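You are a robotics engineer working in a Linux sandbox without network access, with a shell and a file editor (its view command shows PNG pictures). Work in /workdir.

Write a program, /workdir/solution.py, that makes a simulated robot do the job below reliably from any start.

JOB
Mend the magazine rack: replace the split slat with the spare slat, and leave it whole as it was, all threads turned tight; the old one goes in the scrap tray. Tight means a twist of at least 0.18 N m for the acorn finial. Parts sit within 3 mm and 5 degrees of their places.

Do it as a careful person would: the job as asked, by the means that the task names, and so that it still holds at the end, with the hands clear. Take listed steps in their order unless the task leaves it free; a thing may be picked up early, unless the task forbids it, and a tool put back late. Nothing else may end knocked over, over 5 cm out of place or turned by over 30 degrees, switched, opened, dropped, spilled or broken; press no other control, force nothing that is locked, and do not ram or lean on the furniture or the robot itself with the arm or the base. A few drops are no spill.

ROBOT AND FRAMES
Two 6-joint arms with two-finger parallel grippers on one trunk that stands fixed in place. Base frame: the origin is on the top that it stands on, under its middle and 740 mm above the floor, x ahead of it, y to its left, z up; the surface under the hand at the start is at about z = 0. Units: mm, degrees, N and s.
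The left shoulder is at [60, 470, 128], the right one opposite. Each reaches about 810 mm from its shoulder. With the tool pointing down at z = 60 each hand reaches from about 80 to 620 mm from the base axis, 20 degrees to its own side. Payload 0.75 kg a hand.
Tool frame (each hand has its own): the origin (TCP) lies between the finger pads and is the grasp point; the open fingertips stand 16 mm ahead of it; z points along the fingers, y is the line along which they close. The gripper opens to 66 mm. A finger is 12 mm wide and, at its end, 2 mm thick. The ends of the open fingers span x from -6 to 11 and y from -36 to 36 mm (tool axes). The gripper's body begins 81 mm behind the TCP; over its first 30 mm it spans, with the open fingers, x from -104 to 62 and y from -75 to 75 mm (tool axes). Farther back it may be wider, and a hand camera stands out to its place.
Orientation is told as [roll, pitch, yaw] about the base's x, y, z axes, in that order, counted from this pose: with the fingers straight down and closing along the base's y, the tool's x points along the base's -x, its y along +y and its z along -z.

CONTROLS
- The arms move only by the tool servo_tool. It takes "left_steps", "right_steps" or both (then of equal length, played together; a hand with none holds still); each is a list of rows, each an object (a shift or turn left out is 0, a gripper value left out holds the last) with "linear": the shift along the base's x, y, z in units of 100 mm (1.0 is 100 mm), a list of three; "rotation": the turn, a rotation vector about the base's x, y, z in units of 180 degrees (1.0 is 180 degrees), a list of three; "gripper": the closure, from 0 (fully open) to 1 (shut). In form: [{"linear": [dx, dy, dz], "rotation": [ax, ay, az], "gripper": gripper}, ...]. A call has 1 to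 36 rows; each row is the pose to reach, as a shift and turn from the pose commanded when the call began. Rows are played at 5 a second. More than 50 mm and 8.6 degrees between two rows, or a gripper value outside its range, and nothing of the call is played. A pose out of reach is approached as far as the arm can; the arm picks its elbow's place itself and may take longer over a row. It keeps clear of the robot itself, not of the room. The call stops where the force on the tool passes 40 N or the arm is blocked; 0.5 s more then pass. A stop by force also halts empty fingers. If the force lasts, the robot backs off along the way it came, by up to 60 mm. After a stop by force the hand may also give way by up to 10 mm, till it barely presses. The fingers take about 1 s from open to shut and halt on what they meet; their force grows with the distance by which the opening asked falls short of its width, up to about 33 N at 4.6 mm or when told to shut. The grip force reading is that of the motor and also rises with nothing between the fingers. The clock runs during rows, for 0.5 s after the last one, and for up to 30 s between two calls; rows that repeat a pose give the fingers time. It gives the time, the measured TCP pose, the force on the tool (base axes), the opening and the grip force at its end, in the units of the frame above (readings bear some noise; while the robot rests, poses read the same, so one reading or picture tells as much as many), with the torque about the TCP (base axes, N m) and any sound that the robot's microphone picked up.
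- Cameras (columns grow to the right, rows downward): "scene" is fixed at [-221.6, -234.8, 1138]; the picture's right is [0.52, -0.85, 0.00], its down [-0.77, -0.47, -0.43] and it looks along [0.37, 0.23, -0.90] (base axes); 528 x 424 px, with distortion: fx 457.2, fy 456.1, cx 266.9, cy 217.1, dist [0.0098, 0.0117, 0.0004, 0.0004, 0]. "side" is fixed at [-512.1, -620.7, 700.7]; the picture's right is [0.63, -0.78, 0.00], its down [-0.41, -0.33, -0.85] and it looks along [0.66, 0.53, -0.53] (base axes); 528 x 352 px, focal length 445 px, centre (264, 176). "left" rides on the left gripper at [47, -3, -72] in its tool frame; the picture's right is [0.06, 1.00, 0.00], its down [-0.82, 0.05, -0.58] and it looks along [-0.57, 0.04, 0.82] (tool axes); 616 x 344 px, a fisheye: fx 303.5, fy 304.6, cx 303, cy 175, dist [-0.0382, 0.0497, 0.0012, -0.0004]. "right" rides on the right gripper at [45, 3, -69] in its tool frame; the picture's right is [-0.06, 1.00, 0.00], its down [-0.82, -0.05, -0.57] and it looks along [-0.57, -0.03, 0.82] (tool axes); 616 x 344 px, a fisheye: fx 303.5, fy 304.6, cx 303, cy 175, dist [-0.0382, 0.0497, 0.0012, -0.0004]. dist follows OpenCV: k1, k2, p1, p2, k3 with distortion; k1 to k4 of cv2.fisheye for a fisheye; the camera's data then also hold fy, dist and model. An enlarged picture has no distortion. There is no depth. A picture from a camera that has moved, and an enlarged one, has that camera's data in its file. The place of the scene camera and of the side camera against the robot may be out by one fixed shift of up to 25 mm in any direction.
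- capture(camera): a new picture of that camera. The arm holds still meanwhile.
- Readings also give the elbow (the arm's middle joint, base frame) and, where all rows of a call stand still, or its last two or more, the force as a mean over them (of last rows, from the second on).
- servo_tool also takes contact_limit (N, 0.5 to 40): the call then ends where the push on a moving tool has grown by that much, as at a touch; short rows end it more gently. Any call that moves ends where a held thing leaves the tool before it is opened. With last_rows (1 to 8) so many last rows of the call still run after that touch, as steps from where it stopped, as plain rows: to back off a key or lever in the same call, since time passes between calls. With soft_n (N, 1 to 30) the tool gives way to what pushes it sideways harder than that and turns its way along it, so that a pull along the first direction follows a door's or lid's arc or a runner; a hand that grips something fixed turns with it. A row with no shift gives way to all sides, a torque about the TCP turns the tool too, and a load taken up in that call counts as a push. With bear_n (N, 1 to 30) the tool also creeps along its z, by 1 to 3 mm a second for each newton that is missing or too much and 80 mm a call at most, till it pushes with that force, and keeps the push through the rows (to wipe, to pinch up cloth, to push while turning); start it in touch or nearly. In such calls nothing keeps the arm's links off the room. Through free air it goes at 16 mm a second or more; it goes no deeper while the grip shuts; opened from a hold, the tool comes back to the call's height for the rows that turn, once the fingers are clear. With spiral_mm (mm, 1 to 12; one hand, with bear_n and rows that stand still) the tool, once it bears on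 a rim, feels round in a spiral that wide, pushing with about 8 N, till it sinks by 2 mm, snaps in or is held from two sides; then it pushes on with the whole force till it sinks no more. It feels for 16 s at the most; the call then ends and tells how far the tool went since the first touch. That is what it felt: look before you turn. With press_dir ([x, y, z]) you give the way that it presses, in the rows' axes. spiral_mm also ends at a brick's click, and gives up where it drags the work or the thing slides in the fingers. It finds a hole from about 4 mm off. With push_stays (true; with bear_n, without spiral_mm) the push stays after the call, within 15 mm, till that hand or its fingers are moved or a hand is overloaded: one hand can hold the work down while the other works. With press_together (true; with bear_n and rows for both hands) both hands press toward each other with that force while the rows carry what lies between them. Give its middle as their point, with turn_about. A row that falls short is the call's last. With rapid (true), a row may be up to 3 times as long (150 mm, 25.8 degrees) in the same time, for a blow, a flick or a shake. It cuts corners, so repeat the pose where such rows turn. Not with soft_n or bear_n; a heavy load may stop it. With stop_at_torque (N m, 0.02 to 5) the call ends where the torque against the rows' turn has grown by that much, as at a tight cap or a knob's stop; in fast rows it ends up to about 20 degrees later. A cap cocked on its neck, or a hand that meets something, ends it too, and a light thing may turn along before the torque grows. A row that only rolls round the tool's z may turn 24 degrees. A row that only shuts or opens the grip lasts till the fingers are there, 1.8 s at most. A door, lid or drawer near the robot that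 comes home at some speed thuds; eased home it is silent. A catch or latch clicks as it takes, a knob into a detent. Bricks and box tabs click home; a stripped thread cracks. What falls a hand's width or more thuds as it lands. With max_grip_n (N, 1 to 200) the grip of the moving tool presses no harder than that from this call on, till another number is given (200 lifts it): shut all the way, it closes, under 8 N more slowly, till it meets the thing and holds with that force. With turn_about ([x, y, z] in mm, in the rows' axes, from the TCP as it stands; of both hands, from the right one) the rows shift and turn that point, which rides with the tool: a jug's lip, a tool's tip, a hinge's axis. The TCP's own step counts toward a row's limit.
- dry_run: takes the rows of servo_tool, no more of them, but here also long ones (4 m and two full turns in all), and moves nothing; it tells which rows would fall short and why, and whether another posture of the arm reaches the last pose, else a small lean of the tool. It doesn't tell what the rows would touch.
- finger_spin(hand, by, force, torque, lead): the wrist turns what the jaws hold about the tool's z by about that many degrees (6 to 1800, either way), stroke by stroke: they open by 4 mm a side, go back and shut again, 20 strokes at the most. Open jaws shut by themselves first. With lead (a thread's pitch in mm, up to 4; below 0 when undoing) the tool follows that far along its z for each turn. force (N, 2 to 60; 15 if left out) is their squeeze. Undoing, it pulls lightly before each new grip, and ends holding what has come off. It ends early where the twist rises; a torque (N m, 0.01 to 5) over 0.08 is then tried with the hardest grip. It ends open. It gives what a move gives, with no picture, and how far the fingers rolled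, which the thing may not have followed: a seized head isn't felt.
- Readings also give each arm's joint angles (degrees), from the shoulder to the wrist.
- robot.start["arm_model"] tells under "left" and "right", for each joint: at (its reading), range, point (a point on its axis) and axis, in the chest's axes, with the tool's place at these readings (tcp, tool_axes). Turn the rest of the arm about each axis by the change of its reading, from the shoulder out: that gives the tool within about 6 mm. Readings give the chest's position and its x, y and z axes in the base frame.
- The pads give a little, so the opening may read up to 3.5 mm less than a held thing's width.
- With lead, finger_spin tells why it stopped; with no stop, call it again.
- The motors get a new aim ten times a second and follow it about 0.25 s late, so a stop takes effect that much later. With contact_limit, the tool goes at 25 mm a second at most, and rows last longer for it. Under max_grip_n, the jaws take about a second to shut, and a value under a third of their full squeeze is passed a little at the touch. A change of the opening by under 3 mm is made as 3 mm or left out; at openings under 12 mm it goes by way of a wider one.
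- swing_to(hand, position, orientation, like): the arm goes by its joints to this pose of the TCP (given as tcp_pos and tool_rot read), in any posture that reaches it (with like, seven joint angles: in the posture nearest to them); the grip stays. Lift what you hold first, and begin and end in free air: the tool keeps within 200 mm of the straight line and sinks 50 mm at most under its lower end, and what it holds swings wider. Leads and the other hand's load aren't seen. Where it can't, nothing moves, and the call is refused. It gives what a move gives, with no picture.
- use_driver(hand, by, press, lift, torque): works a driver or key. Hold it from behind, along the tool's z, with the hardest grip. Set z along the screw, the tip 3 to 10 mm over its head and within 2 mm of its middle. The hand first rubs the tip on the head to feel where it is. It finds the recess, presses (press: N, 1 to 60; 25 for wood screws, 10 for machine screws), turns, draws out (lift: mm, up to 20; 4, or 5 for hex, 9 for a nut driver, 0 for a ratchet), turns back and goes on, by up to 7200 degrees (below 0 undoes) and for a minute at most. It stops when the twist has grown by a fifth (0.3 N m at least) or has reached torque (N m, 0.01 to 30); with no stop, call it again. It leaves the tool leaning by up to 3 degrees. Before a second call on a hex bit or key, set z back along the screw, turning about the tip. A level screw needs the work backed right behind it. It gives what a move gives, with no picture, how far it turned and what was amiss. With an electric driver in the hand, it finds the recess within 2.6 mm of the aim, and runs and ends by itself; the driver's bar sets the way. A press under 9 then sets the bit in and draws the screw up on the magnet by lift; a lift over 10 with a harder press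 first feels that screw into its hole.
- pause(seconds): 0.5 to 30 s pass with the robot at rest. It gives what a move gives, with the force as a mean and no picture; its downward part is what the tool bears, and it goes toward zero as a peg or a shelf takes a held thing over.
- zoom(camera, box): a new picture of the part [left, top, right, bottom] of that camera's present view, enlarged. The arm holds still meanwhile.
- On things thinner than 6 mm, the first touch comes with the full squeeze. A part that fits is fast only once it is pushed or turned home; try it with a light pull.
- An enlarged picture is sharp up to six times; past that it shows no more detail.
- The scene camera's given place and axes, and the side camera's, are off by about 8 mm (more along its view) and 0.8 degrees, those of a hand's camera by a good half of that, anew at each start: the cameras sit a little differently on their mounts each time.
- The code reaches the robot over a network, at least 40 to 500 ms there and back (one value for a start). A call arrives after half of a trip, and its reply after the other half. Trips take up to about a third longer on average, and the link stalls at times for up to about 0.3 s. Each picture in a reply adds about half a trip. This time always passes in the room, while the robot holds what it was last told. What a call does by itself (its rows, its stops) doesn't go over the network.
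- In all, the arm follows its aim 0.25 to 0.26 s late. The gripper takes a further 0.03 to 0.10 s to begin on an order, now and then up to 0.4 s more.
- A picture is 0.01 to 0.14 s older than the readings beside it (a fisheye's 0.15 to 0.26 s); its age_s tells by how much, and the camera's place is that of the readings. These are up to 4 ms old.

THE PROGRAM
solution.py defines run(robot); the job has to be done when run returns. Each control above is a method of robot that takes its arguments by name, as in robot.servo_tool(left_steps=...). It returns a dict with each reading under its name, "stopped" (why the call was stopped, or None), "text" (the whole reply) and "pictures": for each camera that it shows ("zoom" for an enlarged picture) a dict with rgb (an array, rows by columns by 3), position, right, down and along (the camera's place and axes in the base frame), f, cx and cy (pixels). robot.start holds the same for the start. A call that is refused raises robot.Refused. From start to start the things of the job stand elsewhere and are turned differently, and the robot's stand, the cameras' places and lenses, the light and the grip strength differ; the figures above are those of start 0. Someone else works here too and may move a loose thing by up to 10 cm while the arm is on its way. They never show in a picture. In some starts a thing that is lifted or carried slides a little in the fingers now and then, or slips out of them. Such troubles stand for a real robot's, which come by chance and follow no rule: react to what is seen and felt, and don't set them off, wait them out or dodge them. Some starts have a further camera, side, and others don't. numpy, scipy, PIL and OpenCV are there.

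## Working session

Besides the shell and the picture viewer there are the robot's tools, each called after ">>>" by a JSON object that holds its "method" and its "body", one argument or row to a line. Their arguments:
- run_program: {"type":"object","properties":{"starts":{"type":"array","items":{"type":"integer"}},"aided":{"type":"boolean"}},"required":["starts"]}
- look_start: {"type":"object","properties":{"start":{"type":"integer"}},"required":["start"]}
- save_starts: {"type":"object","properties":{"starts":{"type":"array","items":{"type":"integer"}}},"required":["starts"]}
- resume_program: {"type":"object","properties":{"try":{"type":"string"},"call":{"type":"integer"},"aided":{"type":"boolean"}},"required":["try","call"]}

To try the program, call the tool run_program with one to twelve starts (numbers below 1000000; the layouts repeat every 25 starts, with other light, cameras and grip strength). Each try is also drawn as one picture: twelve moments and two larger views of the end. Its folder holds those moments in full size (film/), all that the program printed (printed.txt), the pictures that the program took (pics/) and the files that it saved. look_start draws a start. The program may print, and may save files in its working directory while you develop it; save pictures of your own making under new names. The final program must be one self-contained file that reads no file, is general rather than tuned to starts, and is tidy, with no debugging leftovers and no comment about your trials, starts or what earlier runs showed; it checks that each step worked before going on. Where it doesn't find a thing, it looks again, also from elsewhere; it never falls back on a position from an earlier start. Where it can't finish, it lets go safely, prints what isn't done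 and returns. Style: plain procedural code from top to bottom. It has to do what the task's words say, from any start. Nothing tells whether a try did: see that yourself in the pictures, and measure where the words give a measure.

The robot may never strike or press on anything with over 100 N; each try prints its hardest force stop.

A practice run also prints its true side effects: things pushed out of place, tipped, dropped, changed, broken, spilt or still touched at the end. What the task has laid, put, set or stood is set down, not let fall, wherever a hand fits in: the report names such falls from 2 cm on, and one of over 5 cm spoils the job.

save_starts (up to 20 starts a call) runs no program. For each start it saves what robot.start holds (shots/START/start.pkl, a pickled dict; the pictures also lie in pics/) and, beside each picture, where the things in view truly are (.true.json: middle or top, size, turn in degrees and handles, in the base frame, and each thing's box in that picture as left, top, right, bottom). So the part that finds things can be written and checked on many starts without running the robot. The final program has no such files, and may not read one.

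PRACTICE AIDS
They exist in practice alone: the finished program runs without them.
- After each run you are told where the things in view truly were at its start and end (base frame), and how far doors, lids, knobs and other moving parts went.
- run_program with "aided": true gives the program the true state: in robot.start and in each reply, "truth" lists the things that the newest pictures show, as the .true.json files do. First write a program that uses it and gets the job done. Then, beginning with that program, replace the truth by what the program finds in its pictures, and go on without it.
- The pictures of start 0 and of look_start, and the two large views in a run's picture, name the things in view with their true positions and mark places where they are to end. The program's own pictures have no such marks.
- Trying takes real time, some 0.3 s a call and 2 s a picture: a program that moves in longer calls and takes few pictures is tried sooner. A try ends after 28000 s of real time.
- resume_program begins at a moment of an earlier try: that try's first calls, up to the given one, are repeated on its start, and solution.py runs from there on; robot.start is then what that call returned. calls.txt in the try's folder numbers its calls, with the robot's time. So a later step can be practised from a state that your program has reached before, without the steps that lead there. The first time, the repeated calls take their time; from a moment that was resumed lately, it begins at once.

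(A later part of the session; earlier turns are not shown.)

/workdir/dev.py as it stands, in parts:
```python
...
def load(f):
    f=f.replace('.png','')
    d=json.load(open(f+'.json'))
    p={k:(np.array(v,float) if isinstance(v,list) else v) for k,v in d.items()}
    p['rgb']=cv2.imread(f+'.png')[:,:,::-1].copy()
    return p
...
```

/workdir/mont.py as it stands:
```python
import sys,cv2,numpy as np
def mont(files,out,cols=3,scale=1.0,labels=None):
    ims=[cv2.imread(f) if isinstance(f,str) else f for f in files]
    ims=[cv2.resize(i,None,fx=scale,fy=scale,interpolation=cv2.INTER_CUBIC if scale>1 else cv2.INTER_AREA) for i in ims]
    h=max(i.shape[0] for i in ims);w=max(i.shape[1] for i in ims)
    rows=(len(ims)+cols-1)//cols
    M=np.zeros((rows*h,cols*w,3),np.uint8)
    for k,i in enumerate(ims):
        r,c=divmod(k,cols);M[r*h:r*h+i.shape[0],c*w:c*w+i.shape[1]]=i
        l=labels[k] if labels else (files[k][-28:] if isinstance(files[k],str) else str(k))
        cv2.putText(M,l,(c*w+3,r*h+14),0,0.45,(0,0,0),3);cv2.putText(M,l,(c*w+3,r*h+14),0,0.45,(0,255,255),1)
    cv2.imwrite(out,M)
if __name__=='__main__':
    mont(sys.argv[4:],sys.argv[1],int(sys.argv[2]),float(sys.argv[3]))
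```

>>> {"method": "run_program", "body": {
  "starts": [40,41,42,43,44,45,46,47,48,49,50,51]
}}

```text
start 40: the program ran to its end; ended at 1375 s after 793 calls; force stops 0; side effects: none; picture: runs/032_start40/film.png
truly, at the start (base frame, mm): ash slat middle [128.0, -100.0, 56.0], turned -90.0 degrees; ash slat middle [128.0, -100.0, 81.0], turned -90.0 degrees; spare slat middle [176.0, -330.0, 12.0], turned 179.0 degrees; ash slat middle [128.0, -100.0, 131.0], turned -90.0 degrees; ash slat middle [128.0, -100.0, 156.0], turned -90.0 degrees; ash slat middle [128.0, -100.0, 181.0], turned -90.0 degrees; top rail middle [128.0, -100.0, 204.0], turned -90.0 degrees; acorn finial middle [128.0, 36.0, 231.0], turned -90.0 degrees; acorn finial middle [128.0, -236.0, 231.0], turned -90.0 degrees; split slat middle [128.0, -100.0, 106.0], turned -90.0 degrees; scrap top [180.0, 210.0, 4.0], turned -90.0 degrees; leaflet middle [474.0, -434.0, 133.0], turned -87.0 degrees; magazine rack middle [191.0, -100.0, 125.0], turned -90.0 degrees
truly, at the end (base frame, mm): ash slat middle [129.0, -99.0, 56.0], turned -91.0 degrees; ash slat middle [129.0, -99.0, 81.0], turned -91.0 degrees; spare slat middle [130.0, -99.0, 106.0], turned 89.0 degrees; ash slat middle [130.0, -99.0, 131.0], turned -91.0 degrees; ash slat middle [130.0, -99.0, 156.0], turned -91.0 degrees; ash slat middle [130.0, -99.0, 181.0], turned -91.0 degrees; top rail middle [130.0, -100.0, 204.0], turned -91.0 degrees; acorn finial middle [131.0, 37.0, 231.0], turned -143.0 degrees; acorn finial middle [128.0, -235.0, 231.0], turned 32.0 degrees; split slat middle [178.0, 220.0, 16.0], turned 180.0 degrees; scrap top [180.0, 210.0, 4.0], turned -90.0 degrees;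 leaflet middle [474.0, -434.0, 133.0], turned -87.0 degrees; scrap tray middle [180.0, 210.0, 18.0], turned -90.0 degrees; magazine rack middle [192.0, -100.0, 125.0], turned -91.0 degrees
Trying to fit the number 4 slat: the number 4 slat has slid in the fingers
The rack is mended.

start 41: the program ran to its end; ended at 1544 s after 848 calls; force stops 0; side effects: none; picture: runs/032_start41/film.png
truly, at the start (base frame, mm): ash slat middle [78.0, -50.0, 56.0], turned -90.0 degrees; ash slat middle [78.0, -50.0, 81.0], turned -90.0 degrees; spare slat middle [52.0, -336.0, 12.0], turned 11.0 degrees; ash slat middle [78.0, -50.0, 131.0], turned -90.0 degrees; ash slat middle [78.0, -50.0, 156.0], turned -90.0 degrees; ash slat middle [78.0, -50.0, 181.0], turned -90.0 degrees; top rail middle [78.0, -50.0, 204.0], turned -90.0 degrees; acorn finial middle [78.0, 86.0, 231.0], turned -90.0 degrees; acorn finial middle [78.0, -186.0, 231.0], turned -90.0 degrees; split slat middle [78.0, -50.0, 106.0], turned -90.0 degrees; scrap top [130.0, 260.0, 4.0], turned -90.0 degrees; leaflet middle [348.0, -441.0, 133.0], turned -92.0 degrees; magazine rack middle [141.0, -50.0, 125.0], turned -90.0 degrees; carpenter pencil middle [539.0, 457.0, 4.0], turned -84.0 degrees; scrap tray middle [130.0, 260.0, 18.0], turned -90.0 degrees
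truly, at the end (base frame, mm): ash slat middle [77.0, -52.0, 56.0], turned -90.0 degrees; ash slat middle [77.0, -52.0, 81.0], turned -90.0 degrees; spare slat middle [77.0, -51.0, 106.0], turned -90.0 degrees; ash slat middle [77.0, -52.0, 131.0], turned -90.0 degrees; ash slat middle [77.0, -52.0, 156.0], turned -90.0 degrees; ash slat middle [77.0, -52.0, 181.0], turned -90.0 degrees; top rail middle [77.0, -52.0, 204.0], turned -90.0 degrees; acorn finial middle [76.0, 84.0, 231.0], turned -111.0 degrees; acorn finial middle [78.0, -188.0, 231.0], turned -12.0 degrees; split slat middle [128.0, 259.0, 16.0], turned 180.0 degrees; scrap top [130.0, 260.0, 4.0], turned -90.0 degrees; leaflet middle [348.0, -441.0, 133.0], turned -92.0 degrees; scrap tray middle [130.0, 260.0, 18.0], turned -90.0 degrees; magazine rack middle [140.0, -51.0, 125.0], turned -90.0 degrees; carpenter pencil middle [539.0, 457.0, 4.0], turned -84.0 degrees
The rack is mended.

start 42: the program ran to its end; ended at 1384 s after 749 calls; force stops 0; side effects: none; picture: runs/032_start42/film.png
truly, at the start (base frame, mm): ash slat middle [78.0, -50.0, 56.0], turned -90.0 degrees; ash slat middle [78.0, -50.0, 81.0], turned -90.0 degrees; spare slat middle [54.0, -287.0, 12.0], turned 20.0 degrees; ash slat middle [78.0, -50.0, 131.0], turned -90.0 degrees; ash slat middle [78.0, -50.0, 156.0], turned -90.0 degrees; ash slat middle [78.0, -50.0, 181.0], turned -90.0 degrees; top rail middle [78.0, -50.0, 204.0], turned -90.0 degrees; acorn finial middle [78.0, 86.0, 231.0], turned -90.0 degrees; acorn finial middle [78.0, -186.0, 231.0], turned -90.0 degrees; split slat middle [78.0, -50.0, 106.0], turned -90.0 degrees; scrap top [130.0, 260.0, 4.0], turned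 -90.0 degrees; leaflet middle [445.0, -301.0, 133.0], turned -80.0 degrees; carpenter pencil middle [539.0, 457.0, 4.0], turned -84.0 degrees; magazine rack middle [141.0, -50.0, 125.0], turned -90.0 degrees; scrap tray middle [130.0, 260.0, 18.0], turned -90.0 degrees
truly, at the end (base frame, mm): ash slat middle [79.0, -48.0, 56.0], turned -90.0 degrees; ash slat middle [79.0, -48.0, 81.0], turned -90.0 degrees; spare slat middle [79.0, -48.0, 106.0], turned -90.0 degrees; ash slat middle [79.0, -49.0, 131.0], turned -90.0 degrees; ash slat middle [79.0, -49.0, 156.0], turned -90.0 degrees; ash slat middle [79.0, -49.0, 181.0], turned -90.0 degrees; top rail middle [79.0, -49.0, 204.0], turned -90.0 degrees; acorn finial middle [80.0, 88.0, 231.0], turned -113.0 degrees; acorn finial middle [78.0, -184.0, 231.0], turned 104.0 degrees; split slat middle [129.0, 257.0, 16.0], turned 179.0 degrees; scrap top [130.0, 260.0, 4.0], turned -90.0 degrees; leaflet middle [445.0, -301.0, 133.0], turned -80.0 degrees; scrap tray middle [130.0, 260.0, 18.0], turned -90.0 degrees; magazine rack middle [142.0, -49.0, 125.0], turned -90.0 degrees
The rack is mended.

start 43: the program ran to its end; ended at 1324 s after 760 calls; force stops 0; side effects: none; picture: runs/032_start43/film.png
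truly, at the start (base frame, mm): ash slat middle [78.0, -50.0, 56.0], turned -90.0 degrees; ash slat middle [78.0, -50.0, 81.0], turned -90.0 degrees; spare slat middle [69.0, -279.0, 12.0], turned -16.0 degrees; ash slat middle [78.0, -50.0, 131.0], turned -90.0 degrees; ash slat middle [78.0, -50.0, 156.0], turned -90.0 degrees; ash slat middle [78.0, -50.0, 181.0], turned -90.0 degrees; top rail middle [78.0, -50.0, 204.0], turned -90.0 degrees; acorn finial middle [78.0, 86.0, 231.0], turned -90.0 degrees; acorn finial middle [78.0, -186.0, 231.0], turned -90.0 degrees; split slat middle [78.0, -50.0, 106.0], turned -90.0 degrees; scrap top [130.0, 260.0, 4.0], turned -90.0 degrees; leaflet middle [475.0, -406.0, 133.0], turned -89.0 degrees; magazine rack middle [141.0, -50.0, 125.0], turned -90.0 degrees; carpenter pencil middle [539.0, 457.0, 4.0], turned -84.0 degrees; scrap tray middle [130.0, 260.0, 18.0], turned -90.0 degrees
truly, at the end (base frame, mm): ash slat middle [77.0, -49.0, 56.0], turned -90.0 degrees; ash slat middle [77.0, -49.0, 81.0], turned -90.0 degrees; spare slat middle [77.0, -48.0, 106.0], turned -90.0 degrees; ash slat middle [77.0, -49.0, 131.0], turned -90.0 degrees; ash slat middle [77.0, -49.0, 156.0], turned -90.0 degrees; ash slat middle [77.0, -49.0, 181.0], turned -90.0 degrees; top rail middle [77.0, -49.0, 204.0], turned -90.0 degrees; acorn finial middle [77.0, 87.0, 231.0], turned -113.0 degrees; acorn finial middle [77.0, -185.0, 231.0], turned 26.0 degrees; split slat middle [133.0, 256.0, 16.0], turned 180.0 degrees; scrap top [130.0, 260.0, 4.0], turned -90.0 degrees; leaflet middle [475.0, -406.0, 133.0], turned -89.0 degrees; scrap tray middle [130.0, 260.0, 18.0], turned -90.0 degrees; magazine rack middle [140.0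, -49.0, 125.0], turned -90.0 degrees; carpenter pencil middle [539.0, 457.0, 4.0], turned -84.0 degrees
The rack is mended.

start 44: the program ran to its end; ended at 1162 s after 757 calls; force stops 0; side effects: none; picture: runs/032_start44/film.png
truly, at the start (base frame, mm): ash slat middle [128.0, -50.0, 56.0], turned -90.0 degrees; ash slat middle [128.0, -50.0, 81.0], turned -90.0 degrees; spare slat middle [125.0, -290.0, 12.0], turned -21.0 degrees; ash slat middle [128.0, -50.0, 131.0], turned -90.0 degrees; ash slat middle [128.0, -50.0, 156.0], turned -90.0 degrees; ash slat middle [128.0, -50.0, 181.0], turned -90.0 degrees; top rail middle [128.0, -50.0, 204.0], turned -90.0 degrees; acorn finial middle [128.0, 86.0, 231.0], turned -90.0 degrees; acorn finial middle [128.0, -186.0, 231.0], turned -90.0 degrees; split slat middle [128.0, -50.0, 106.0], turned -90.0 degrees; scrap top [180.0, 260.0, 4.0], turned -90.0 degrees; leaflet middle [507.0, -424.0, 133.0], turned -92.0 degrees; magazine rack middle [191.0, -50.0, 125.0], turned -90.0 degrees; scrap tray middle [180.0, 260.0, 18.0], turned -90.0 degrees
truly, at the end (base frame, mm): ash slat middle [128.0, -50.0, 56.0], turned -90.0 degrees; ash slat middle [128.0, -50.0, 81.0], turned -90.0 degrees; spare slat middle [128.0, -49.0, 106.0], turned -90.0 degrees; ash slat middle [128.0, -50.0, 131.0], turned -90.0 degrees; ash slat middle [128.0, -50.0, 156.0], turned -90.0 degrees; ash slat middle [128.0, -50.0, 181.0], turned -90.0 degrees; top rail middle [128.0, -50.0, 204.0], turned -90.0 degrees; acorn finial middle [129.0, 86.0, 231.0], turned -131.0 degrees; acorn finial middle [127.0, -186.0, 231.0], turned 51.0 degrees; split slat middle [175.0, 262.0, 16.0], turned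 180.0 degrees; scrap top [180.0, 260.0, 4.0], turned -90.0 degrees; leaflet middle [507.0, -424.0, 133.0], turned -92.0 degrees; scrap tray middle [180.0, 260.0, 18.0], turned -90.0 degrees; magazine rack middle [191.0, -50.0, 125.0], turned -90.0 degrees
The rack is mended.

start 45: the program ran to its end; ended at 1671 s after 989 calls; force stops 0; side effects: none; picture: runs/032_start45/film.png
truly, at the start (base frame, mm): ash slat middle [128.0, -100.0, 56.0], turned -90.0 degrees; ash slat middle [128.0, -100.0, 81.0], turned -90.0 degrees; spare slat middle [119.0, -317.0, 12.0], turned -180.0 degrees; ash slat middle [128.0, -100.0, 131.0], turned -90.0 degrees; ash slat middle [128.0, -100.0, 156.0], turned -90.0 degrees; ash slat middle [128.0, -100.0, 181.0], turned -90.0 degrees; top rail middle [128.0, -100.0, 204.0], turned -90.0 degrees; acorn finial middle [128.0, 36.0, 231.0], turned -90.0 degrees; acorn finial middle [128.0, -236.0, 231.0], turned -90.0 degrees; split slat middle [128.0, -100.0, 106.0], turned -90.0 degrees; scrap top [180.0, 210.0, 4.0], turned -90.0 degrees; magazine rack middle [191.0, -100.0, 125.0], turned -90.0 degrees; leaflet middle [486.0, -439.0, 133.0], turned -95.0 degrees
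truly, at the end (base frame, mm): ash slat middle [128.0, -102.0, 56.0], turned -90.0 degrees; ash slat middle [128.0, -102.0, 81.0], turned -90.0 degrees; spare slat middle [128.0, -102.0, 106.0], turned 90.0 degrees; ash slat middle [128.0, -103.0, 131.0], turned -90.0 degrees; ash slat middle [128.0, -103.0, 156.0], turned -90.0 degrees; ash slat middle [128.0, -103.0, 181.0], turned -90.0 degrees; top rail middle [128.0, -103.0, 204.0], turned -90.0 degrees; acorn finial middle [128.0, 34.0, 231.0], turned -144.0 degrees; acorn finial middle [128.0, -238.0, 231.0], turned 57.0 degrees; split slat middle [180.0, 220.0, 16.0], turned 180.0 degrees; scrap top [180.0, 210.0, 4.0], turned -90.0 degrees; leaflet middle [486.0, -439.0, 133.0], turned -95.0 degrees; magazine rack middle [191.0, -102.0, 125.0], turned -90.0 degrees; scrap tray middle [180.0, 210.0, 18.0], turned -90.0 degrees
Trying to fit the number 5 slat: the number 5 slat does not go into its place
Trying to fit the number 5 slat: the number 5 slat does not go home
The rack is mended.

start 46: the program ran to its end; ended at 1384 s after 858 calls; force stops 0; side effects: none; picture: runs/032_start46/film.png
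truly, at the start (base frame, mm): ash slat middle [78.0, -50.0, 56.0], turned -90.0 degrees; ash slat middle [78.0, -50.0, 81.0], turned -90.0 degrees; spare slat middle [106.0, -330.0, 12.0], turned -11.0 degrees; ash slat middle [78.0, -50.0, 131.0], turned -90.0 degrees; ash slat middle [78.0, -50.0, 156.0], turned -90.0 degrees; ash slat middle [78.0, -50.0, 181.0], turned -90.0 degrees; top rail middle [78.0, -50.0, 204.0], turned -90.0 degrees; acorn finial middle [78.0, 86.0, 231.0], turned -90.0 degrees; acorn finial middle [78.0, -186.0, 231.0], turned -90.0 degrees; split slat middle [78.0, -50.0, 106.0], turned -90.0 degrees; scrap top [130.0, 260.0, 4.0], turned -90.0 degrees; leaflet middle [384.0, -330.0, 133.0], turned -79.0 degrees; magazine rack middle [141.0, -50.0, 125.0], turned -90.0 degrees; carpenter pencil middle [539.0, 457.0, 4.0], turned -84.0 degrees; scrap tray middle [130.0, 260.0, 18.0], turned -90.0 degrees
truly, at the end (base frame, mm): ash slat middle [79.0, -50.0, 56.0], turned -90.0 degrees; ash slat middle [79.0, -50.0, 81.0], turned -90.0 degrees; spare slat middle [80.0, -50.0, 106.0], turned -90.0 degrees; ash slat middle [80.0, -51.0, 131.0], turned -90.0 degrees; ash slat middle [80.0, -51.0, 156.0], turned -90.0 degrees; ash slat middle [80.0, -51.0, 181.0], turned -90.0 degrees; top rail middle [80.0, -51.0, 204.0], turned -90.0 degrees; acorn finial middle [79.0, 85.0, 231.0], turned -99.0 degrees; acorn finial middle [80.0, -187.0, 231.0], turned 40.0 degrees; split slat middle [128.0, 266.0, 16.0], turned -180.0 degrees; scrap top [130.0, 260.0, 4.0], turned -90.0 degrees; leaflet middle [384.0, -330.0, 133.0], turned -79.0 degrees; scrap tray middle [130.0, 260.0, 18.0], turned -90.0 degrees; magazine rack middle [143.0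, -50.0, 125.0], turned -90.0 degrees
The rack is mended.

start 47: the program ran to its end; ended at 1169 s after 767 calls; force stops 0; side effects: none; picture: runs/032_start47/film.png
truly, at the start (base frame, mm): ash slat middle [128.0, -100.0, 56.0], turned -90.0 degrees; ash slat middle [128.0, -100.0, 81.0], turned -90.0 degrees; spare slat middle [153.0, -323.0, 12.0], turned -175.0 degrees; ash slat middle [128.0, -100.0, 131.0], turned -90.0 degrees; ash slat middle [128.0, -100.0, 156.0], turned -90.0 degrees; ash slat middle [128.0, -100.0, 181.0], turned -90.0 degrees; top rail middle [128.0, -100.0, 204.0], turned -90.0 degrees; acorn finial middle [128.0, 36.0, 231.0], turned -90.0 degrees; acorn finial middle [128.0, -236.0, 231.0], turned -90.0 degrees; split slat middle [128.0, -100.0, 106.0], turned -90.0 degrees; scrap top [180.0, 210.0, 4.0], turned -90.0 degrees; magazine rack middle [191.0, -100.0, 125.0], turned -90.0 degrees; leaflet middle [520.0, -496.0, 133.0], turned -86.0 degrees
truly, at the end (base frame, mm): ash slat middle [128.0, -98.0, 56.0], turned -90.0 degrees; ash slat middle [128.0, -98.0, 81.0], turned -90.0 degrees; spare slat middle [128.0, -98.0, 106.0], turned 90.0 degrees; ash slat middle [128.0, -99.0, 131.0], turned -90.0 degrees; ash slat middle [128.0, -99.0, 156.0], turned -90.0 degrees; ash slat middle [128.0, -99.0, 181.0], turned -90.0 degrees; top rail middle [128.0, -99.0, 204.0], turned -91.0 degrees; acorn finial middle [129.0, 38.0, 231.0], turned -107.0 degrees; acorn finial middle [127.0, -234.0, 231.0], turned 30.0 degrees; split slat middle [178.0, 223.0, 16.0], turned -180.0 degrees; scrap top [180.0, 210.0, 4.0], turned -90.0 degrees; leaflet middle [520.0, -496.0, 133.0], turned -86.0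 degrees; scrap tray middle [180.0, 210.0, 18.0], turned -90.0 degrees; magazine rack middle [191.0, -99.0, 125.0], turned -90.0 degrees
The rack is mended.

start 48: the program ran to its end; ended at 1219 s after 749 calls; force stops 0; side effects: none; picture: runs/032_start48/film.png
truly, at the start (base frame, mm): ash slat middle [128.0, -100.0, 56.0], turned -90.0 degrees; ash slat middle [128.0, -100.0, 81.0], turned -90.0 degrees; spare slat middle [101.0, -308.0, 12.0], turned 14.0 degrees; ash slat middle [128.0, -100.0, 131.0], turned -90.0 degrees; ash slat middle [128.0, -100.0, 156.0], turned -90.0 degrees; ash slat middle [128.0, -100.0, 181.0], turned -90.0 degrees; top rail middle [128.0, -100.0, 204.0], turned -90.0 degrees; acorn finial middle [128.0, 36.0, 231.0], turned -90.0 degrees; acorn finial middle [128.0, -236.0, 231.0], turned -90.0 degrees; split slat middle [128.0, -100.0, 106.0], turned -90.0 degrees; scrap top [180.0, 210.0, 4.0], turned -90.0 degrees; leaflet middle [470.0, -448.0, 133.0], turned -91.0 degrees; magazine rack middle [191.0, -100.0, 125.0], turned -90.0 degrees
truly, at the end (base frame, mm): ash slat middle [127.0, -101.0, 56.0], turned -90.0 degrees; ash slat middle [127.0, -101.0, 81.0], turned -90.0 degrees; spare slat middle [127.0, -100.0, 106.0], turned -90.0 degrees; ash slat middle [127.0, -101.0, 131.0], turned -90.0 degrees; ash slat middle [127.0, -101.0, 156.0], turned -90.0 degrees; ash slat middle [127.0, -101.0, 181.0], turned -90.0 degrees; top rail middle [127.0, -102.0, 204.0], turned -90.0 degrees; acorn finial middle [126.0, 35.0, 231.0], turned -108.0 degrees; acorn finial middle [127.0, -237.0, 231.0], turned 55.0 degrees; split slat middle [177.0, 222.0, 16.0], turned -180.0 degrees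; scrap top [180.0, 210.0, 4.0], turned -90.0 degrees; leaflet middle [470.0, -448.0, 133.0], turned -91.0 degrees; scrap tray middle [180.0, 210.0, 18.0], turned -90.0 degrees; magazine rack middle [190.0, -101.0, 125.0], turned -90.0 degrees
The rack is mended.

start 49: the program ran to its end; ended at 648 s after 343 calls; force stops 0; side effects: wr frame was pushed out of place; wr slat3 is still touched; picture: runs/032_start49/film.png
truly, at the start (base frame, mm): ash slat middle [128.0, -50.0, 56.0], turned -90.0 degrees; ash slat middle [128.0, -50.0, 81.0], turned -90.0 degrees; spare slat middle [157.0, -314.0, 12.0], turned 179.0 degrees; ash slat middle [128.0, -50.0, 131.0], turned -90.0 degrees; ash slat middle [128.0, -50.0, 156.0], turned -90.0 degrees; ash slat middle [128.0, -50.0, 181.0], turned -90.0 degrees; top rail middle [128.0, -50.0, 204.0], turned -90.0 degrees; acorn finial middle [128.0, 86.0, 231.0], turned -90.0 degrees; acorn finial middle [128.0, -186.0, 231.0], turned -90.0 degrees; split slat middle [128.0, -50.0, 106.0], turned -90.0 degrees; scrap top [180.0, 260.0, 4.0], turned -90.0 degrees; magazine rack middle [191.0, -50.0, 125.0], turned -90.0 degrees; leaflet middle [507.0, -438.0, 133.0], turned -89.0 degrees; scrap tray middle [180.0, 260.0, 18.0], turned -90.0 degrees
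truly, at the end (base frame, mm): ash slat middle [209.0, -7.0, 56.0], turned -90.0 degrees; ash slat middle [209.0, -7.0, 81.0], turned -90.0 degrees; spare slat middle [157.0, -314.0, 12.0], turned 179.0 degrees; ash slat middle [251.0, 399.0, 335.0], turned -40.0 degrees; ash slat middle [306.0, 422.0, 12.0], turned 0.0 degrees; ash slat middle [402.0, 195.0, 12.0], turned -90.0 degrees; top rail middle [474.0, 278.0, 8.0], turned -90.0 degrees; acorn finial middle [390.0, 375.0, 19.0], turned -121.0 degrees; acorn finial middle [347.0, -379.0, 19.0], turned 102.0 degrees; split slat middle [209.0, -7.0, 106.0], turned -90.0 degrees; scrap top [180.0, 260.0, 4.0], turned -90.0 degrees; leaflet middle [507.0, -438.0, 133.0], turned -89.0 degrees; scrap tray middle [180.0, 260.0, 18.0], turned -90.0 degrees
Trying to take off the number 4 slat: the left arm could not move on: stopped in row 7 (left hand): the arm was blocked (forearm on something outside); the commanded pose is now the measured one
Trying to take off the number 4 slat: there is no room to set the number 4 slat down
Trying to take off the number 4 slat: there is no room to set the number 4 slat down
Trying to take off the number 4 slat: there is no room to set the number 4 slat down
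Trying to take off the number 4 slat: there is no room to set the number 4 slat down
Trying to take off the number 4 slat: there is no room to set the number 4 slat down
Trying to take off the number 4 slat: there is no room to set the number 4 slat down
Trying to take off the number 4 slat: there is no room to set the number 4 slat down
Trying to leave the hands clear: there is no room to set the number 4 slat down
Trying to leave the hands clear: there is no room to set the number 4 slat down
Trying to leave the hands clear: there is no room to set the number 4 slat down
Trying to leave the hands clear: there is no room to set the number 4 slat down
Trying to leave the hands clear: there is no room to set the number 4 slat down
Trying to leave the hands clear: there is no room to set the number 4 slat down
Trying to leave the hands clear: there is no room to set the number 4 slat down
Trying to leave the hands clear: there is no room to set the number 4 slat down
Not done: take off the number 4 slat; lay the split slat in the scrap tray; fit the spare slat; fit the number 4 slat; fit the number 5 slat; fit the number 6 slat; fit the top rail; fit the left finial; fit the right finial; slide the rack back

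start 50: the program ran to its end; ended at 1351 s after 882 calls; force stops 0; side effects: none; picture: runs/032_start50/film.png
truly, at the start (base frame, mm): ash slat middle [78.0, -50.0, 56.0], turned -90.0 degrees; ash slat middle [78.0, -50.0, 81.0], turned -90.0 degrees; spare slat middle [106.0, -298.0, 12.0], turned -3.0 degrees; ash slat middle [78.0, -50.0, 131.0], turned -90.0 degrees; ash slat middle [78.0, -50.0, 156.0], turned -90.0 degrees; ash slat middle [78.0, -50.0, 181.0], turned -90.0 degrees; top rail middle [78.0, -50.0, 204.0], turned -90.0 degrees; acorn finial middle [78.0, 86.0, 231.0], turned -90.0 degrees; acorn finial middle [78.0, -186.0, 231.0], turned -90.0 degrees; split slat middle [78.0, -50.0, 106.0], turned -90.0 degrees; scrap top [130.0, 260.0, 4.0], turned -90.0 degrees; leaflet middle [432.0, -390.0, 133.0], turned -105.0 degrees; magazine rack middle [141.0, -50.0, 125.0], turned -90.0 degrees; carpenter pencil middle [539.0, 457.0, 4.0], turned -84.0 degrees; scrap tray middle [130.0, 260.0, 18.0], turned -90.0 degrees
truly, at the end (base frame, mm): ash slat middle [78.0, -52.0, 56.0], turned -90.0 degrees; ash slat middle [78.0, -52.0, 81.0], turned -90.0 degrees; spare slat middle [78.0, -51.0, 106.0], turned -90.0 degrees; ash slat middle [78.0, -52.0, 131.0], turned -90.0 degrees; ash slat middle [78.0, -52.0, 156.0], turned -90.0 degrees; ash slat middle [78.0, -52.0, 181.0], turned -90.0 degrees; top rail middle [79.0, -52.0, 204.0], turned -90.0 degrees; acorn finial middle [78.0, 84.0, 231.0], turned -117.0 degrees; acorn finial middle [78.0, -188.0, 231.0], turned 50.0 degrees; split slat middle [129.0, 259.0, 16.0], turned 180.0 degrees; scrap top [130.0, 260.0, 4.0], turned -90.0 degrees; leaflet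 middle [432.0, -390.0, 133.0], turned -105.0 degrees; scrap tray middle [130.0, 260.0, 18.0], turned -90.0 degrees; magazine rack middle [141.0, -52.0, 125.0], turned -90.0 degrees; carpenter pencil middle [539.0, 457.0, 4.0], turned -84.0 degrees
The rack is mended.

start 51: the program ran to its end; ended at 695 s after 354 calls; force stops 9, the hardest at 61 N; side effects: wr frame was pushed out of place; picture: runs/032_start51/film.png
truly, at the start (base frame, mm): ash slat middle [78.0, -50.0, 56.0], turned -90.0 degrees; ash slat middle [78.0, -50.0, 81.0], turned -90.0 degrees; spare slat middle [122.0, -318.0, 12.0], turned -22.0 degrees; ash slat middle [78.0, -50.0, 131.0], turned -90.0 degrees; ash slat middle [78.0, -50.0, 156.0], turned -90.0 degrees; ash slat middle [78.0, -50.0, 181.0], turned -90.0 degrees; top rail middle [78.0, -50.0, 204.0], turned -90.0 degrees; acorn finial middle [78.0, 86.0, 231.0], turned -90.0 degrees; acorn finial middle [78.0, -186.0, 231.0], turned -90.0 degrees; split slat middle [78.0, -50.0, 106.0], turned -90.0 degrees; scrap top [130.0, 260.0, 4.0], turned -90.0 degrees; leaflet middle [445.0, -363.0, 133.0], turned -84.0 degrees; magazine rack middle [141.0, -50.0, 125.0], turned -90.0 degrees; carpenter pencil middle [539.0, 457.0, 4.0], turned -84.0 degrees; scrap tray middle [130.0, 260.0, 18.0], turned -90.0 degrees
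truly, at the end (base frame, mm): ash slat middle [220.0, 21.0, 56.0], turned -92.0 degrees; ash slat middle [220.0, 21.0, 81.0], turned -92.0 degrees; spare slat middle [122.0, -318.0, 12.0], turned -22.0 degrees; ash slat middle [417.0, 169.0, 12.0], turned -89.0 degrees; ash slat middle [284.0, 373.0, 12.0], turned 1.0 degrees; ash slat middle [369.0, 434.0, 12.0], turned 1.0 degrees; top rail middle [464.0, 233.0, 8.0], turned -89.0 degrees; acorn finial middle [378.0, 327.0, 19.0], turned -122.0 degrees; acorn finial middle [268.0, -283.0, 19.0], turned 106.0 degrees; split slat middle [220.0, 21.0, 106.0], turned -92.0 degrees; scrap top [130.0, 260.0, 4.0], turned -90.0 degrees; leaflet middle [445.0, -363.0, 133.0], turned -84.0 degrees; scrap tray middle [130.0, 260.0, 18.0], turned -90.0 degrees; carpenter pencil middle [539.0, 457.0, 4.0], turned -84.0 degrees
Trying to take off the number 4 slat: the left arm could not move on: stopped in row 21 (left hand): the force on the tool passed its limit at 40 N (the readings are from after the stop); the commanded pose is now the measured one
Trying to take off the number 4 slat: the left arm could not move on: stopped in row 22 (left hand): the force on the tool passed its limit at 61 N (the readings are from after the stop); the commanded pose is now the measured one
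Trying to take off the number 4 slat: the left arm could not move on: stopped in row 22 (left hand): the force on the tool passed its limit at 46 N (the readings are from after the stop); the commanded pose is now the measured one
Trying to take off the number 4 slat: the left arm could not move on: stopped in row 22 (left hand): the force on the tool passed its limit at 45 N (the readings are from after the stop); the commanded pose is now the measured one
Trying to take off the number 4 slat: the left arm could not move on: stopped in row 22 (left hand): the force on the tool passed its limit at 46 N (the readings are from after the stop); the commanded pose is now the measured one
Trying to take off the number 4 slat: the left arm could not move on: stopped in row 22 (left hand): the force on the tool passed its limit at 61 N (the readings are from after the stop); the commanded pose is now the measured one
Trying to take off the number 4 slat: the left arm could not move on: stopped in row 22 (left hand): the force on the tool passed its limit at 61 N (the readings are from after the stop); the commanded pose is now the measured one
Trying to take off the number 4 slat: the left arm could not move on: stopped in row 22 (left hand): the force on the tool passed its limit at 40 N (the readings are from after the stop); the commanded pose is now the measured one
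Trying to leave the hands clear: the left arm could not move on: stopped in row 18 (left hand): the force on the tool passed its limit at 40 N (the readings are from after the stop); the commanded pose is now the measured one
Not done: take off the number 4 slat; lay the split slat in the scrap tray; fit the spare slat; fit the number 4 slat; fit the number 5 slat; fit the number 6 slat; fit the top rail; fit the left finial; fit the right finial; slide the rack back
```

View /workdir/runs/032_start49/film.png

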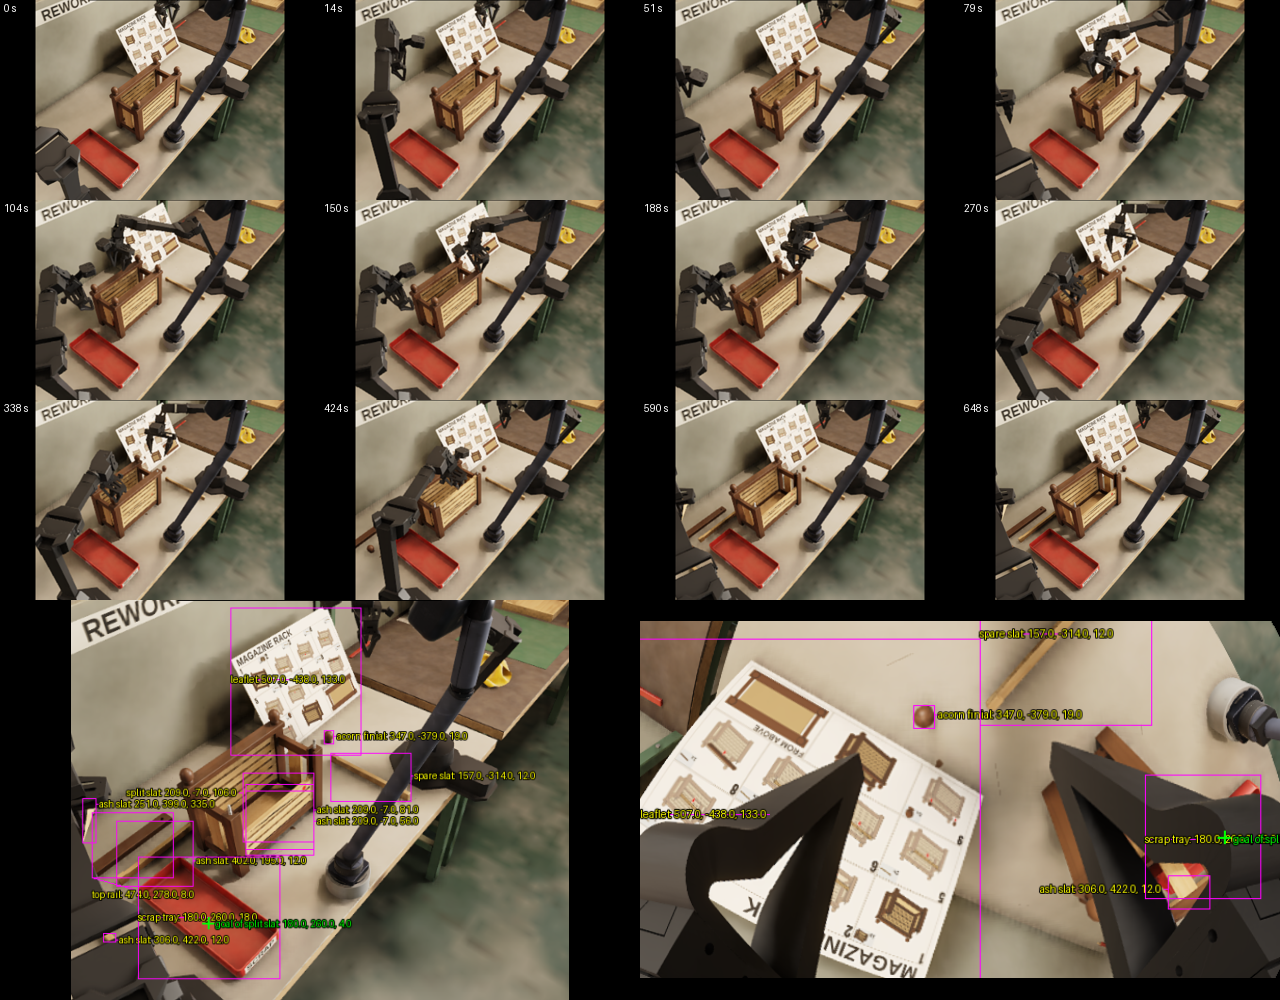

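View /workdir/runs/032_start51/film.png

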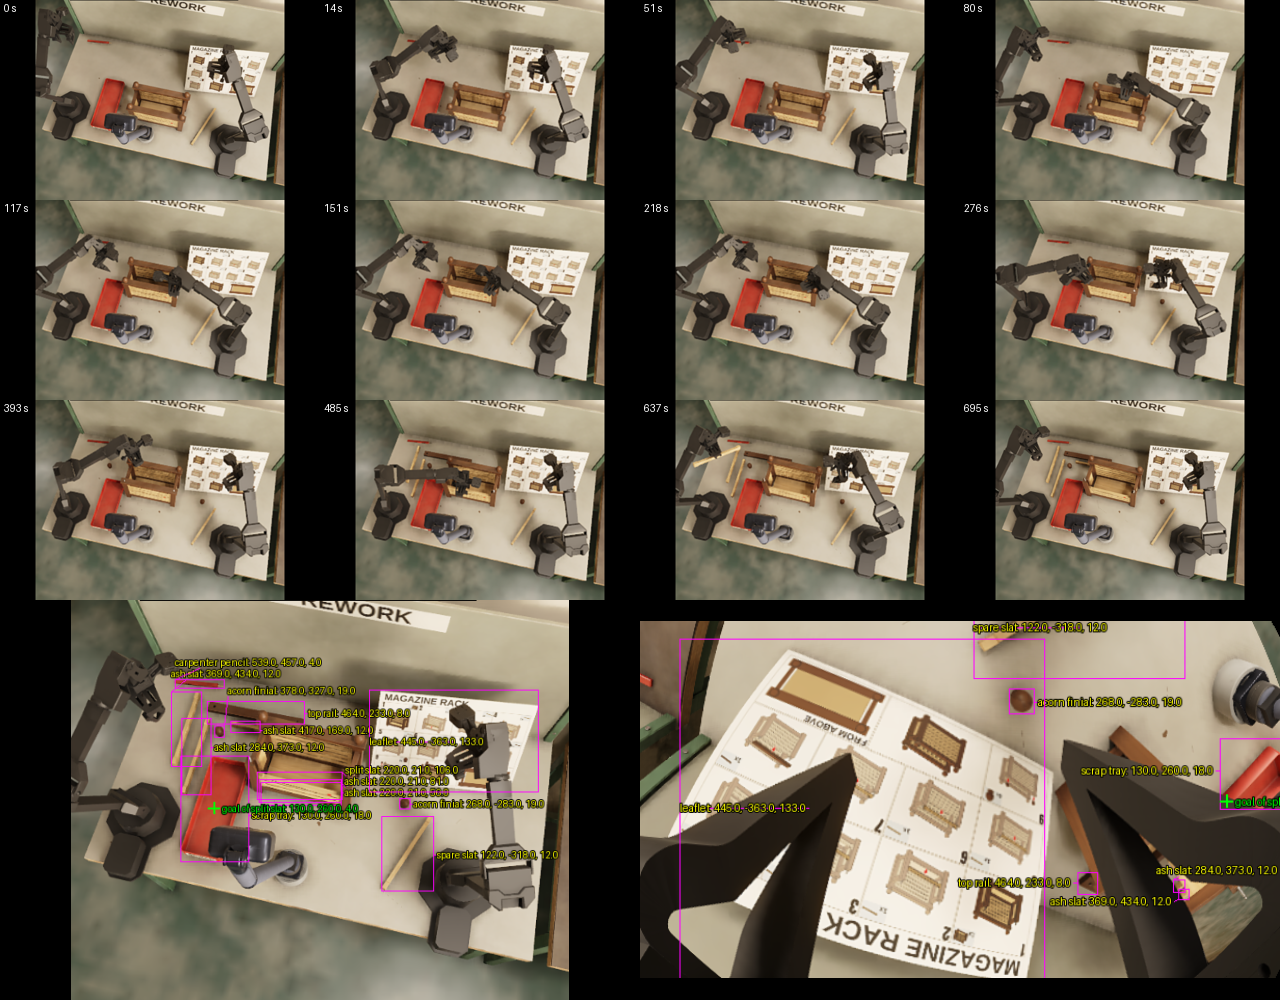

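```bash
cd /workdir; ls runs/032_start49 | head; tail -45 runs/032_start49/calls.txt | cut -c1-260; echo; sed -n '300,354p' runs/032_start51/calls.txt | cut -c1-200
```

```text
calls.txt
film
film.png
pics
printed.txt
solution.py
299 540.5 s servo_tool
300 544.6 s servo_tool
301 544.7 s capture
302 546.2 s servo_tool
303 550.3 s servo_tool
304 554.3 s servo_tool
305 554.4 s capture
306 556.0 s servo_tool
307 560.0 s servo_tool
308 564.0 s servo_tool
309 564.1 s capture
310 565.7 s servo_tool
311 569.9 s servo_tool
312 573.9 s servo_tool
313 574.0 s capture
314 576.0 s servo_tool
315 580.0 s servo_tool
316 584.1 s servo_tool
317 584.2 s capture
318 585.7 s servo_tool
319 589.8 s servo_tool
320 593.8 s servo_tool
321 593.9 s capture
322 595.5 s servo_tool
323 599.5 s servo_tool
324 603.6 s servo_tool
325 603.7 s capture
326 605.2 s servo_tool
327 609.2 s servo_tool
328 613.3 s servo_tool
329 613.4 s capture
330 614.9 s servo_tool
331 619.0 s servo_tool
332 623.0 s servo_tool
333 623.1 s capture
334 624.6 s servo_tool
335 628.6 s servo_tool
336 632.6 s servo_tool
337 632.7 s capture
338 634.2 s servo_tool
339 638.3 s servo_tool
340 642.3 s servo_tool
341 642.4 s capture
342 644.0 s servo_tool
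343 648.0 s servo_tool

300 558.5 s pause
301 563.3 s servo_tool
302 564.3 s servo_tool
303 568.1 s servo_tool
304 572.2 s servo_tool
305 572.3 s capture
306 577.9 s servo_tool
307 579.5 s pause
308 584.3 s servo_tool
309 585.3 s servo_tool
310 589.2 s servo_tool
311 593.4 s servo_tool
312 593.5 s capture
313 599.1 s servo_tool
314 600.7 s pause
315 605.4 s servo_tool
316 606.4 s servo_tool
317 610.2 s servo_tool
318 614.5 s servo_tool
319 614.6 s capture
320 620.2 s servo_tool
321 621.8 s pause
322 626.5 s servo_tool
323 627.5 s servo_tool
324 631.3 s servo_tool
325 632.3 s servo_tool
326 636.4 s servo_tool
327 637.4 s servo_tool
328 637.5 s capture
329 643.2 s servo_tool
330 644.8 s pause
331 649.4 s servo_tool
332 651.0 s pause
333 655.8 s servo_tool
334 656.8 s servo_tool
335 660.6 s servo_tool
336 661.6 s servo_tool
337 665.7 s servo_tool
338 666.7 s servo_tool
339 666.8 s capture
340 672.5 s servo_tool
341 673.4 s swing_to
342 674.4 s servo_tool
343 674.5 s capture
344 676.6 s servo_tool
345 678.4 s servo_tool
346 679.2 s servo_tool
347 680.6 s servo_tool
348 682.2 s servo_tool
349 682.4 s capture
350 684.1 s servo_tool
351 689.2 s servo_tool
352 690.2 s servo_tool
353 694.0 s servo_tool
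354 695.1 s servo_tool
```

```bash
cd /workdir && ls runs/032_start51/film runs/032_start49/film; ls runs/032_start51/pics | tail -30 | tr '\n' ' '; echo; ls runs/032_start49/pics | tail -40 | tr '\n' ' '; sed -n '280,300p' runs/032_start51/calls.txt | tr '\n' ';'; echo;  sed -n '265,300p' runs/032_start49/calls.txt | tr '\n' ';'; python3 mont.py v/m.png 2 1.2 runs/032_start51/film/*10* runs/032_start51/pics/000_side.png runs/032_start49/pics/000_side.png start0/pics/000_side.png start0/pics/000_scene.png
```

```text
runs/032_start49/film:
00_0s.png
01_14s.png
02_51s.png
03_79s.png
04_104s.png
05_150s.png
06_188s.png
07_270s.png
08_338s.png
09_424s.png
10_590s.png
11_648s.png

runs/032_start51/film:
00_0s.png
01_14s.png
02_51s.png
03_80s.png
04_117s.png
05_151s.png
06_218s.png
07_276s.png
08_393s.png
09_485s.png
10_637s.png
11_695s.png
305_left.json 305_left.png 311_left.json 311_left.png 314_left.json 314_left.png 317_left.json 317_left.png 320_left.json 320_left.png 326_right.json 326_right.png 334_right.json 334_right.png 342_right.json 342_right.png 350_right.json 350_right.png 357_right.json 357_right.png 365_right.json 365_right.png 375_right.json 375_right.png 386_right.json 386_right.png 391_left.json 391_left.png 397_left.json 397_left.png 
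304_left.json 304_left.png 310_left.json 310_left.png 315_left.json 315_left.png 317_left.json 317_left.png 320_left.json 320_left.png 325_left.json 325_left.png 332_right.json 332_right.png 336_right.json 336_right.png 341_right.json 341_right.png 345_right.json 345_right.png 349_right.json 349_right.png 354_right.json 354_right.png 358_right.json 358_right.png 362_right.json 362_right.png 367_right.json 367_right.png 371_right.json 371_right.png 375_right.json 375_right.png 380_right.json 380_right.png 384_right.json 384_right.png 388_right.json 388_right.png 280 499.0 s pause;281 503.9 s servo_tool;282 504.9 s servo_tool;283 508.9 s servo_tool;284 509.0 s capture;285 514.7 s servo_tool;286 516.3 s pause;287 521.0 s servo_tool;288 522.0 s servo_tool;289 526.0 s servo_tool;290 530.0 s servo_tool;291 530.1 s capture;292 535.7 s servo_tool;293 537.3 s pause;294 542.1 s servo_tool;295 543.1 s servo_tool;296 547.2 s servo_tool;297 551.2 s servo_tool;298 551.3 s capture;299 556.9 s servo_tool;300 558.5 s pause;
265 471.1 s servo_tool;266 472.0 s servo_tool;267 473.2 s servo_tool;268 474.8 s servo_tool;269 474.9 s capture;270 476.1 s servo_tool;271 483.4 s servo_tool;272 484.4 s servo_tool;273 484.5 s capture;274 486.4 s servo_tool;275 486.5 s capture;276 488.0 s servo_tool;277 492.7 s servo_tool;278 492.8 s capture;279 497.6 s servo_tool;280 498.6 s servo_tool;281 499.6 s servo_tool;282 500.6 s servo_tool;283 500.8 s capture;284 502.9 s servo_tool;285 504.5 s pause;286 510.2 s servo_tool;287 511.2 s servo_tool;288 515.3 s servo_tool;289 515.4 s capture;290 517.0 s servo_tool;291 521.1 s servo_tool;292 525.1 s servo_tool;293 525.2 s capture;294 526.7 s servo_tool;295 530.8 s servo_tool;296 534.9 s servo_tool;297 535.0 s capture;298 536.5 s servo_tool;299 540.5 s servo_tool;300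 544.6 s servo_tool;
```

```bash
cd /workdir && ls runs/032_start51/pics | head -8; ls runs/032_start49/pics | head -8; python3 mont.py v/m.png 2 1.4 runs/032_start51/film/10_637s.png runs/032_start51/film/11_695s.png start0/pics/000_side.png start0/pics/000_scene.png; python3 - <<'E'
import json
for f in ('runs/032_start49/pics/325_left.json','runs/032_start49/pics/320_left.json','runs/032_start51/pics/320_left.json','runs/032_start51/pics/391_left.json'):
    d=json.load(open(f)); print(f,{k:d[k] for k in ('position','along','right')})
E
```

```text
000_left.json
000_left.png
000_right.json
000_right.png
000_scene.json
000_scene.png
000_side.json
000_side.png
000_left.json
000_left.png
000_right.json
000_right.png
000_scene.json
000_scene.png
000_side.json
000_side.png
runs/032_start49/pics/325_left.json {'position': [436.1, 40.7, 153.1], 'along': [0.067, -0.7685, -0.6363], 'right': [0.9977, 0.0475, 0.0476]}
runs/032_start49/pics/320_left.json {'position': [204.9, 65.9, 311.7], 'along': [0.044, -0.7703, -0.6362], 'right': [0.9989, 0.0226, 0.0416]}
runs/032_start51/pics/320_left.json {'position': [207.6, 86.0, 312.3], 'along': [0.1086, -0.7488, -0.6539], 'right': [0.9927, 0.0475, 0.1104]}
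runs/032_start51/pics/391_left.json {'position': [408.8, 227.6, 148.1], 'along': [0.0557, -0.7116, -0.7003], 'right': [0.9972, 0.004, 0.0751]}
```

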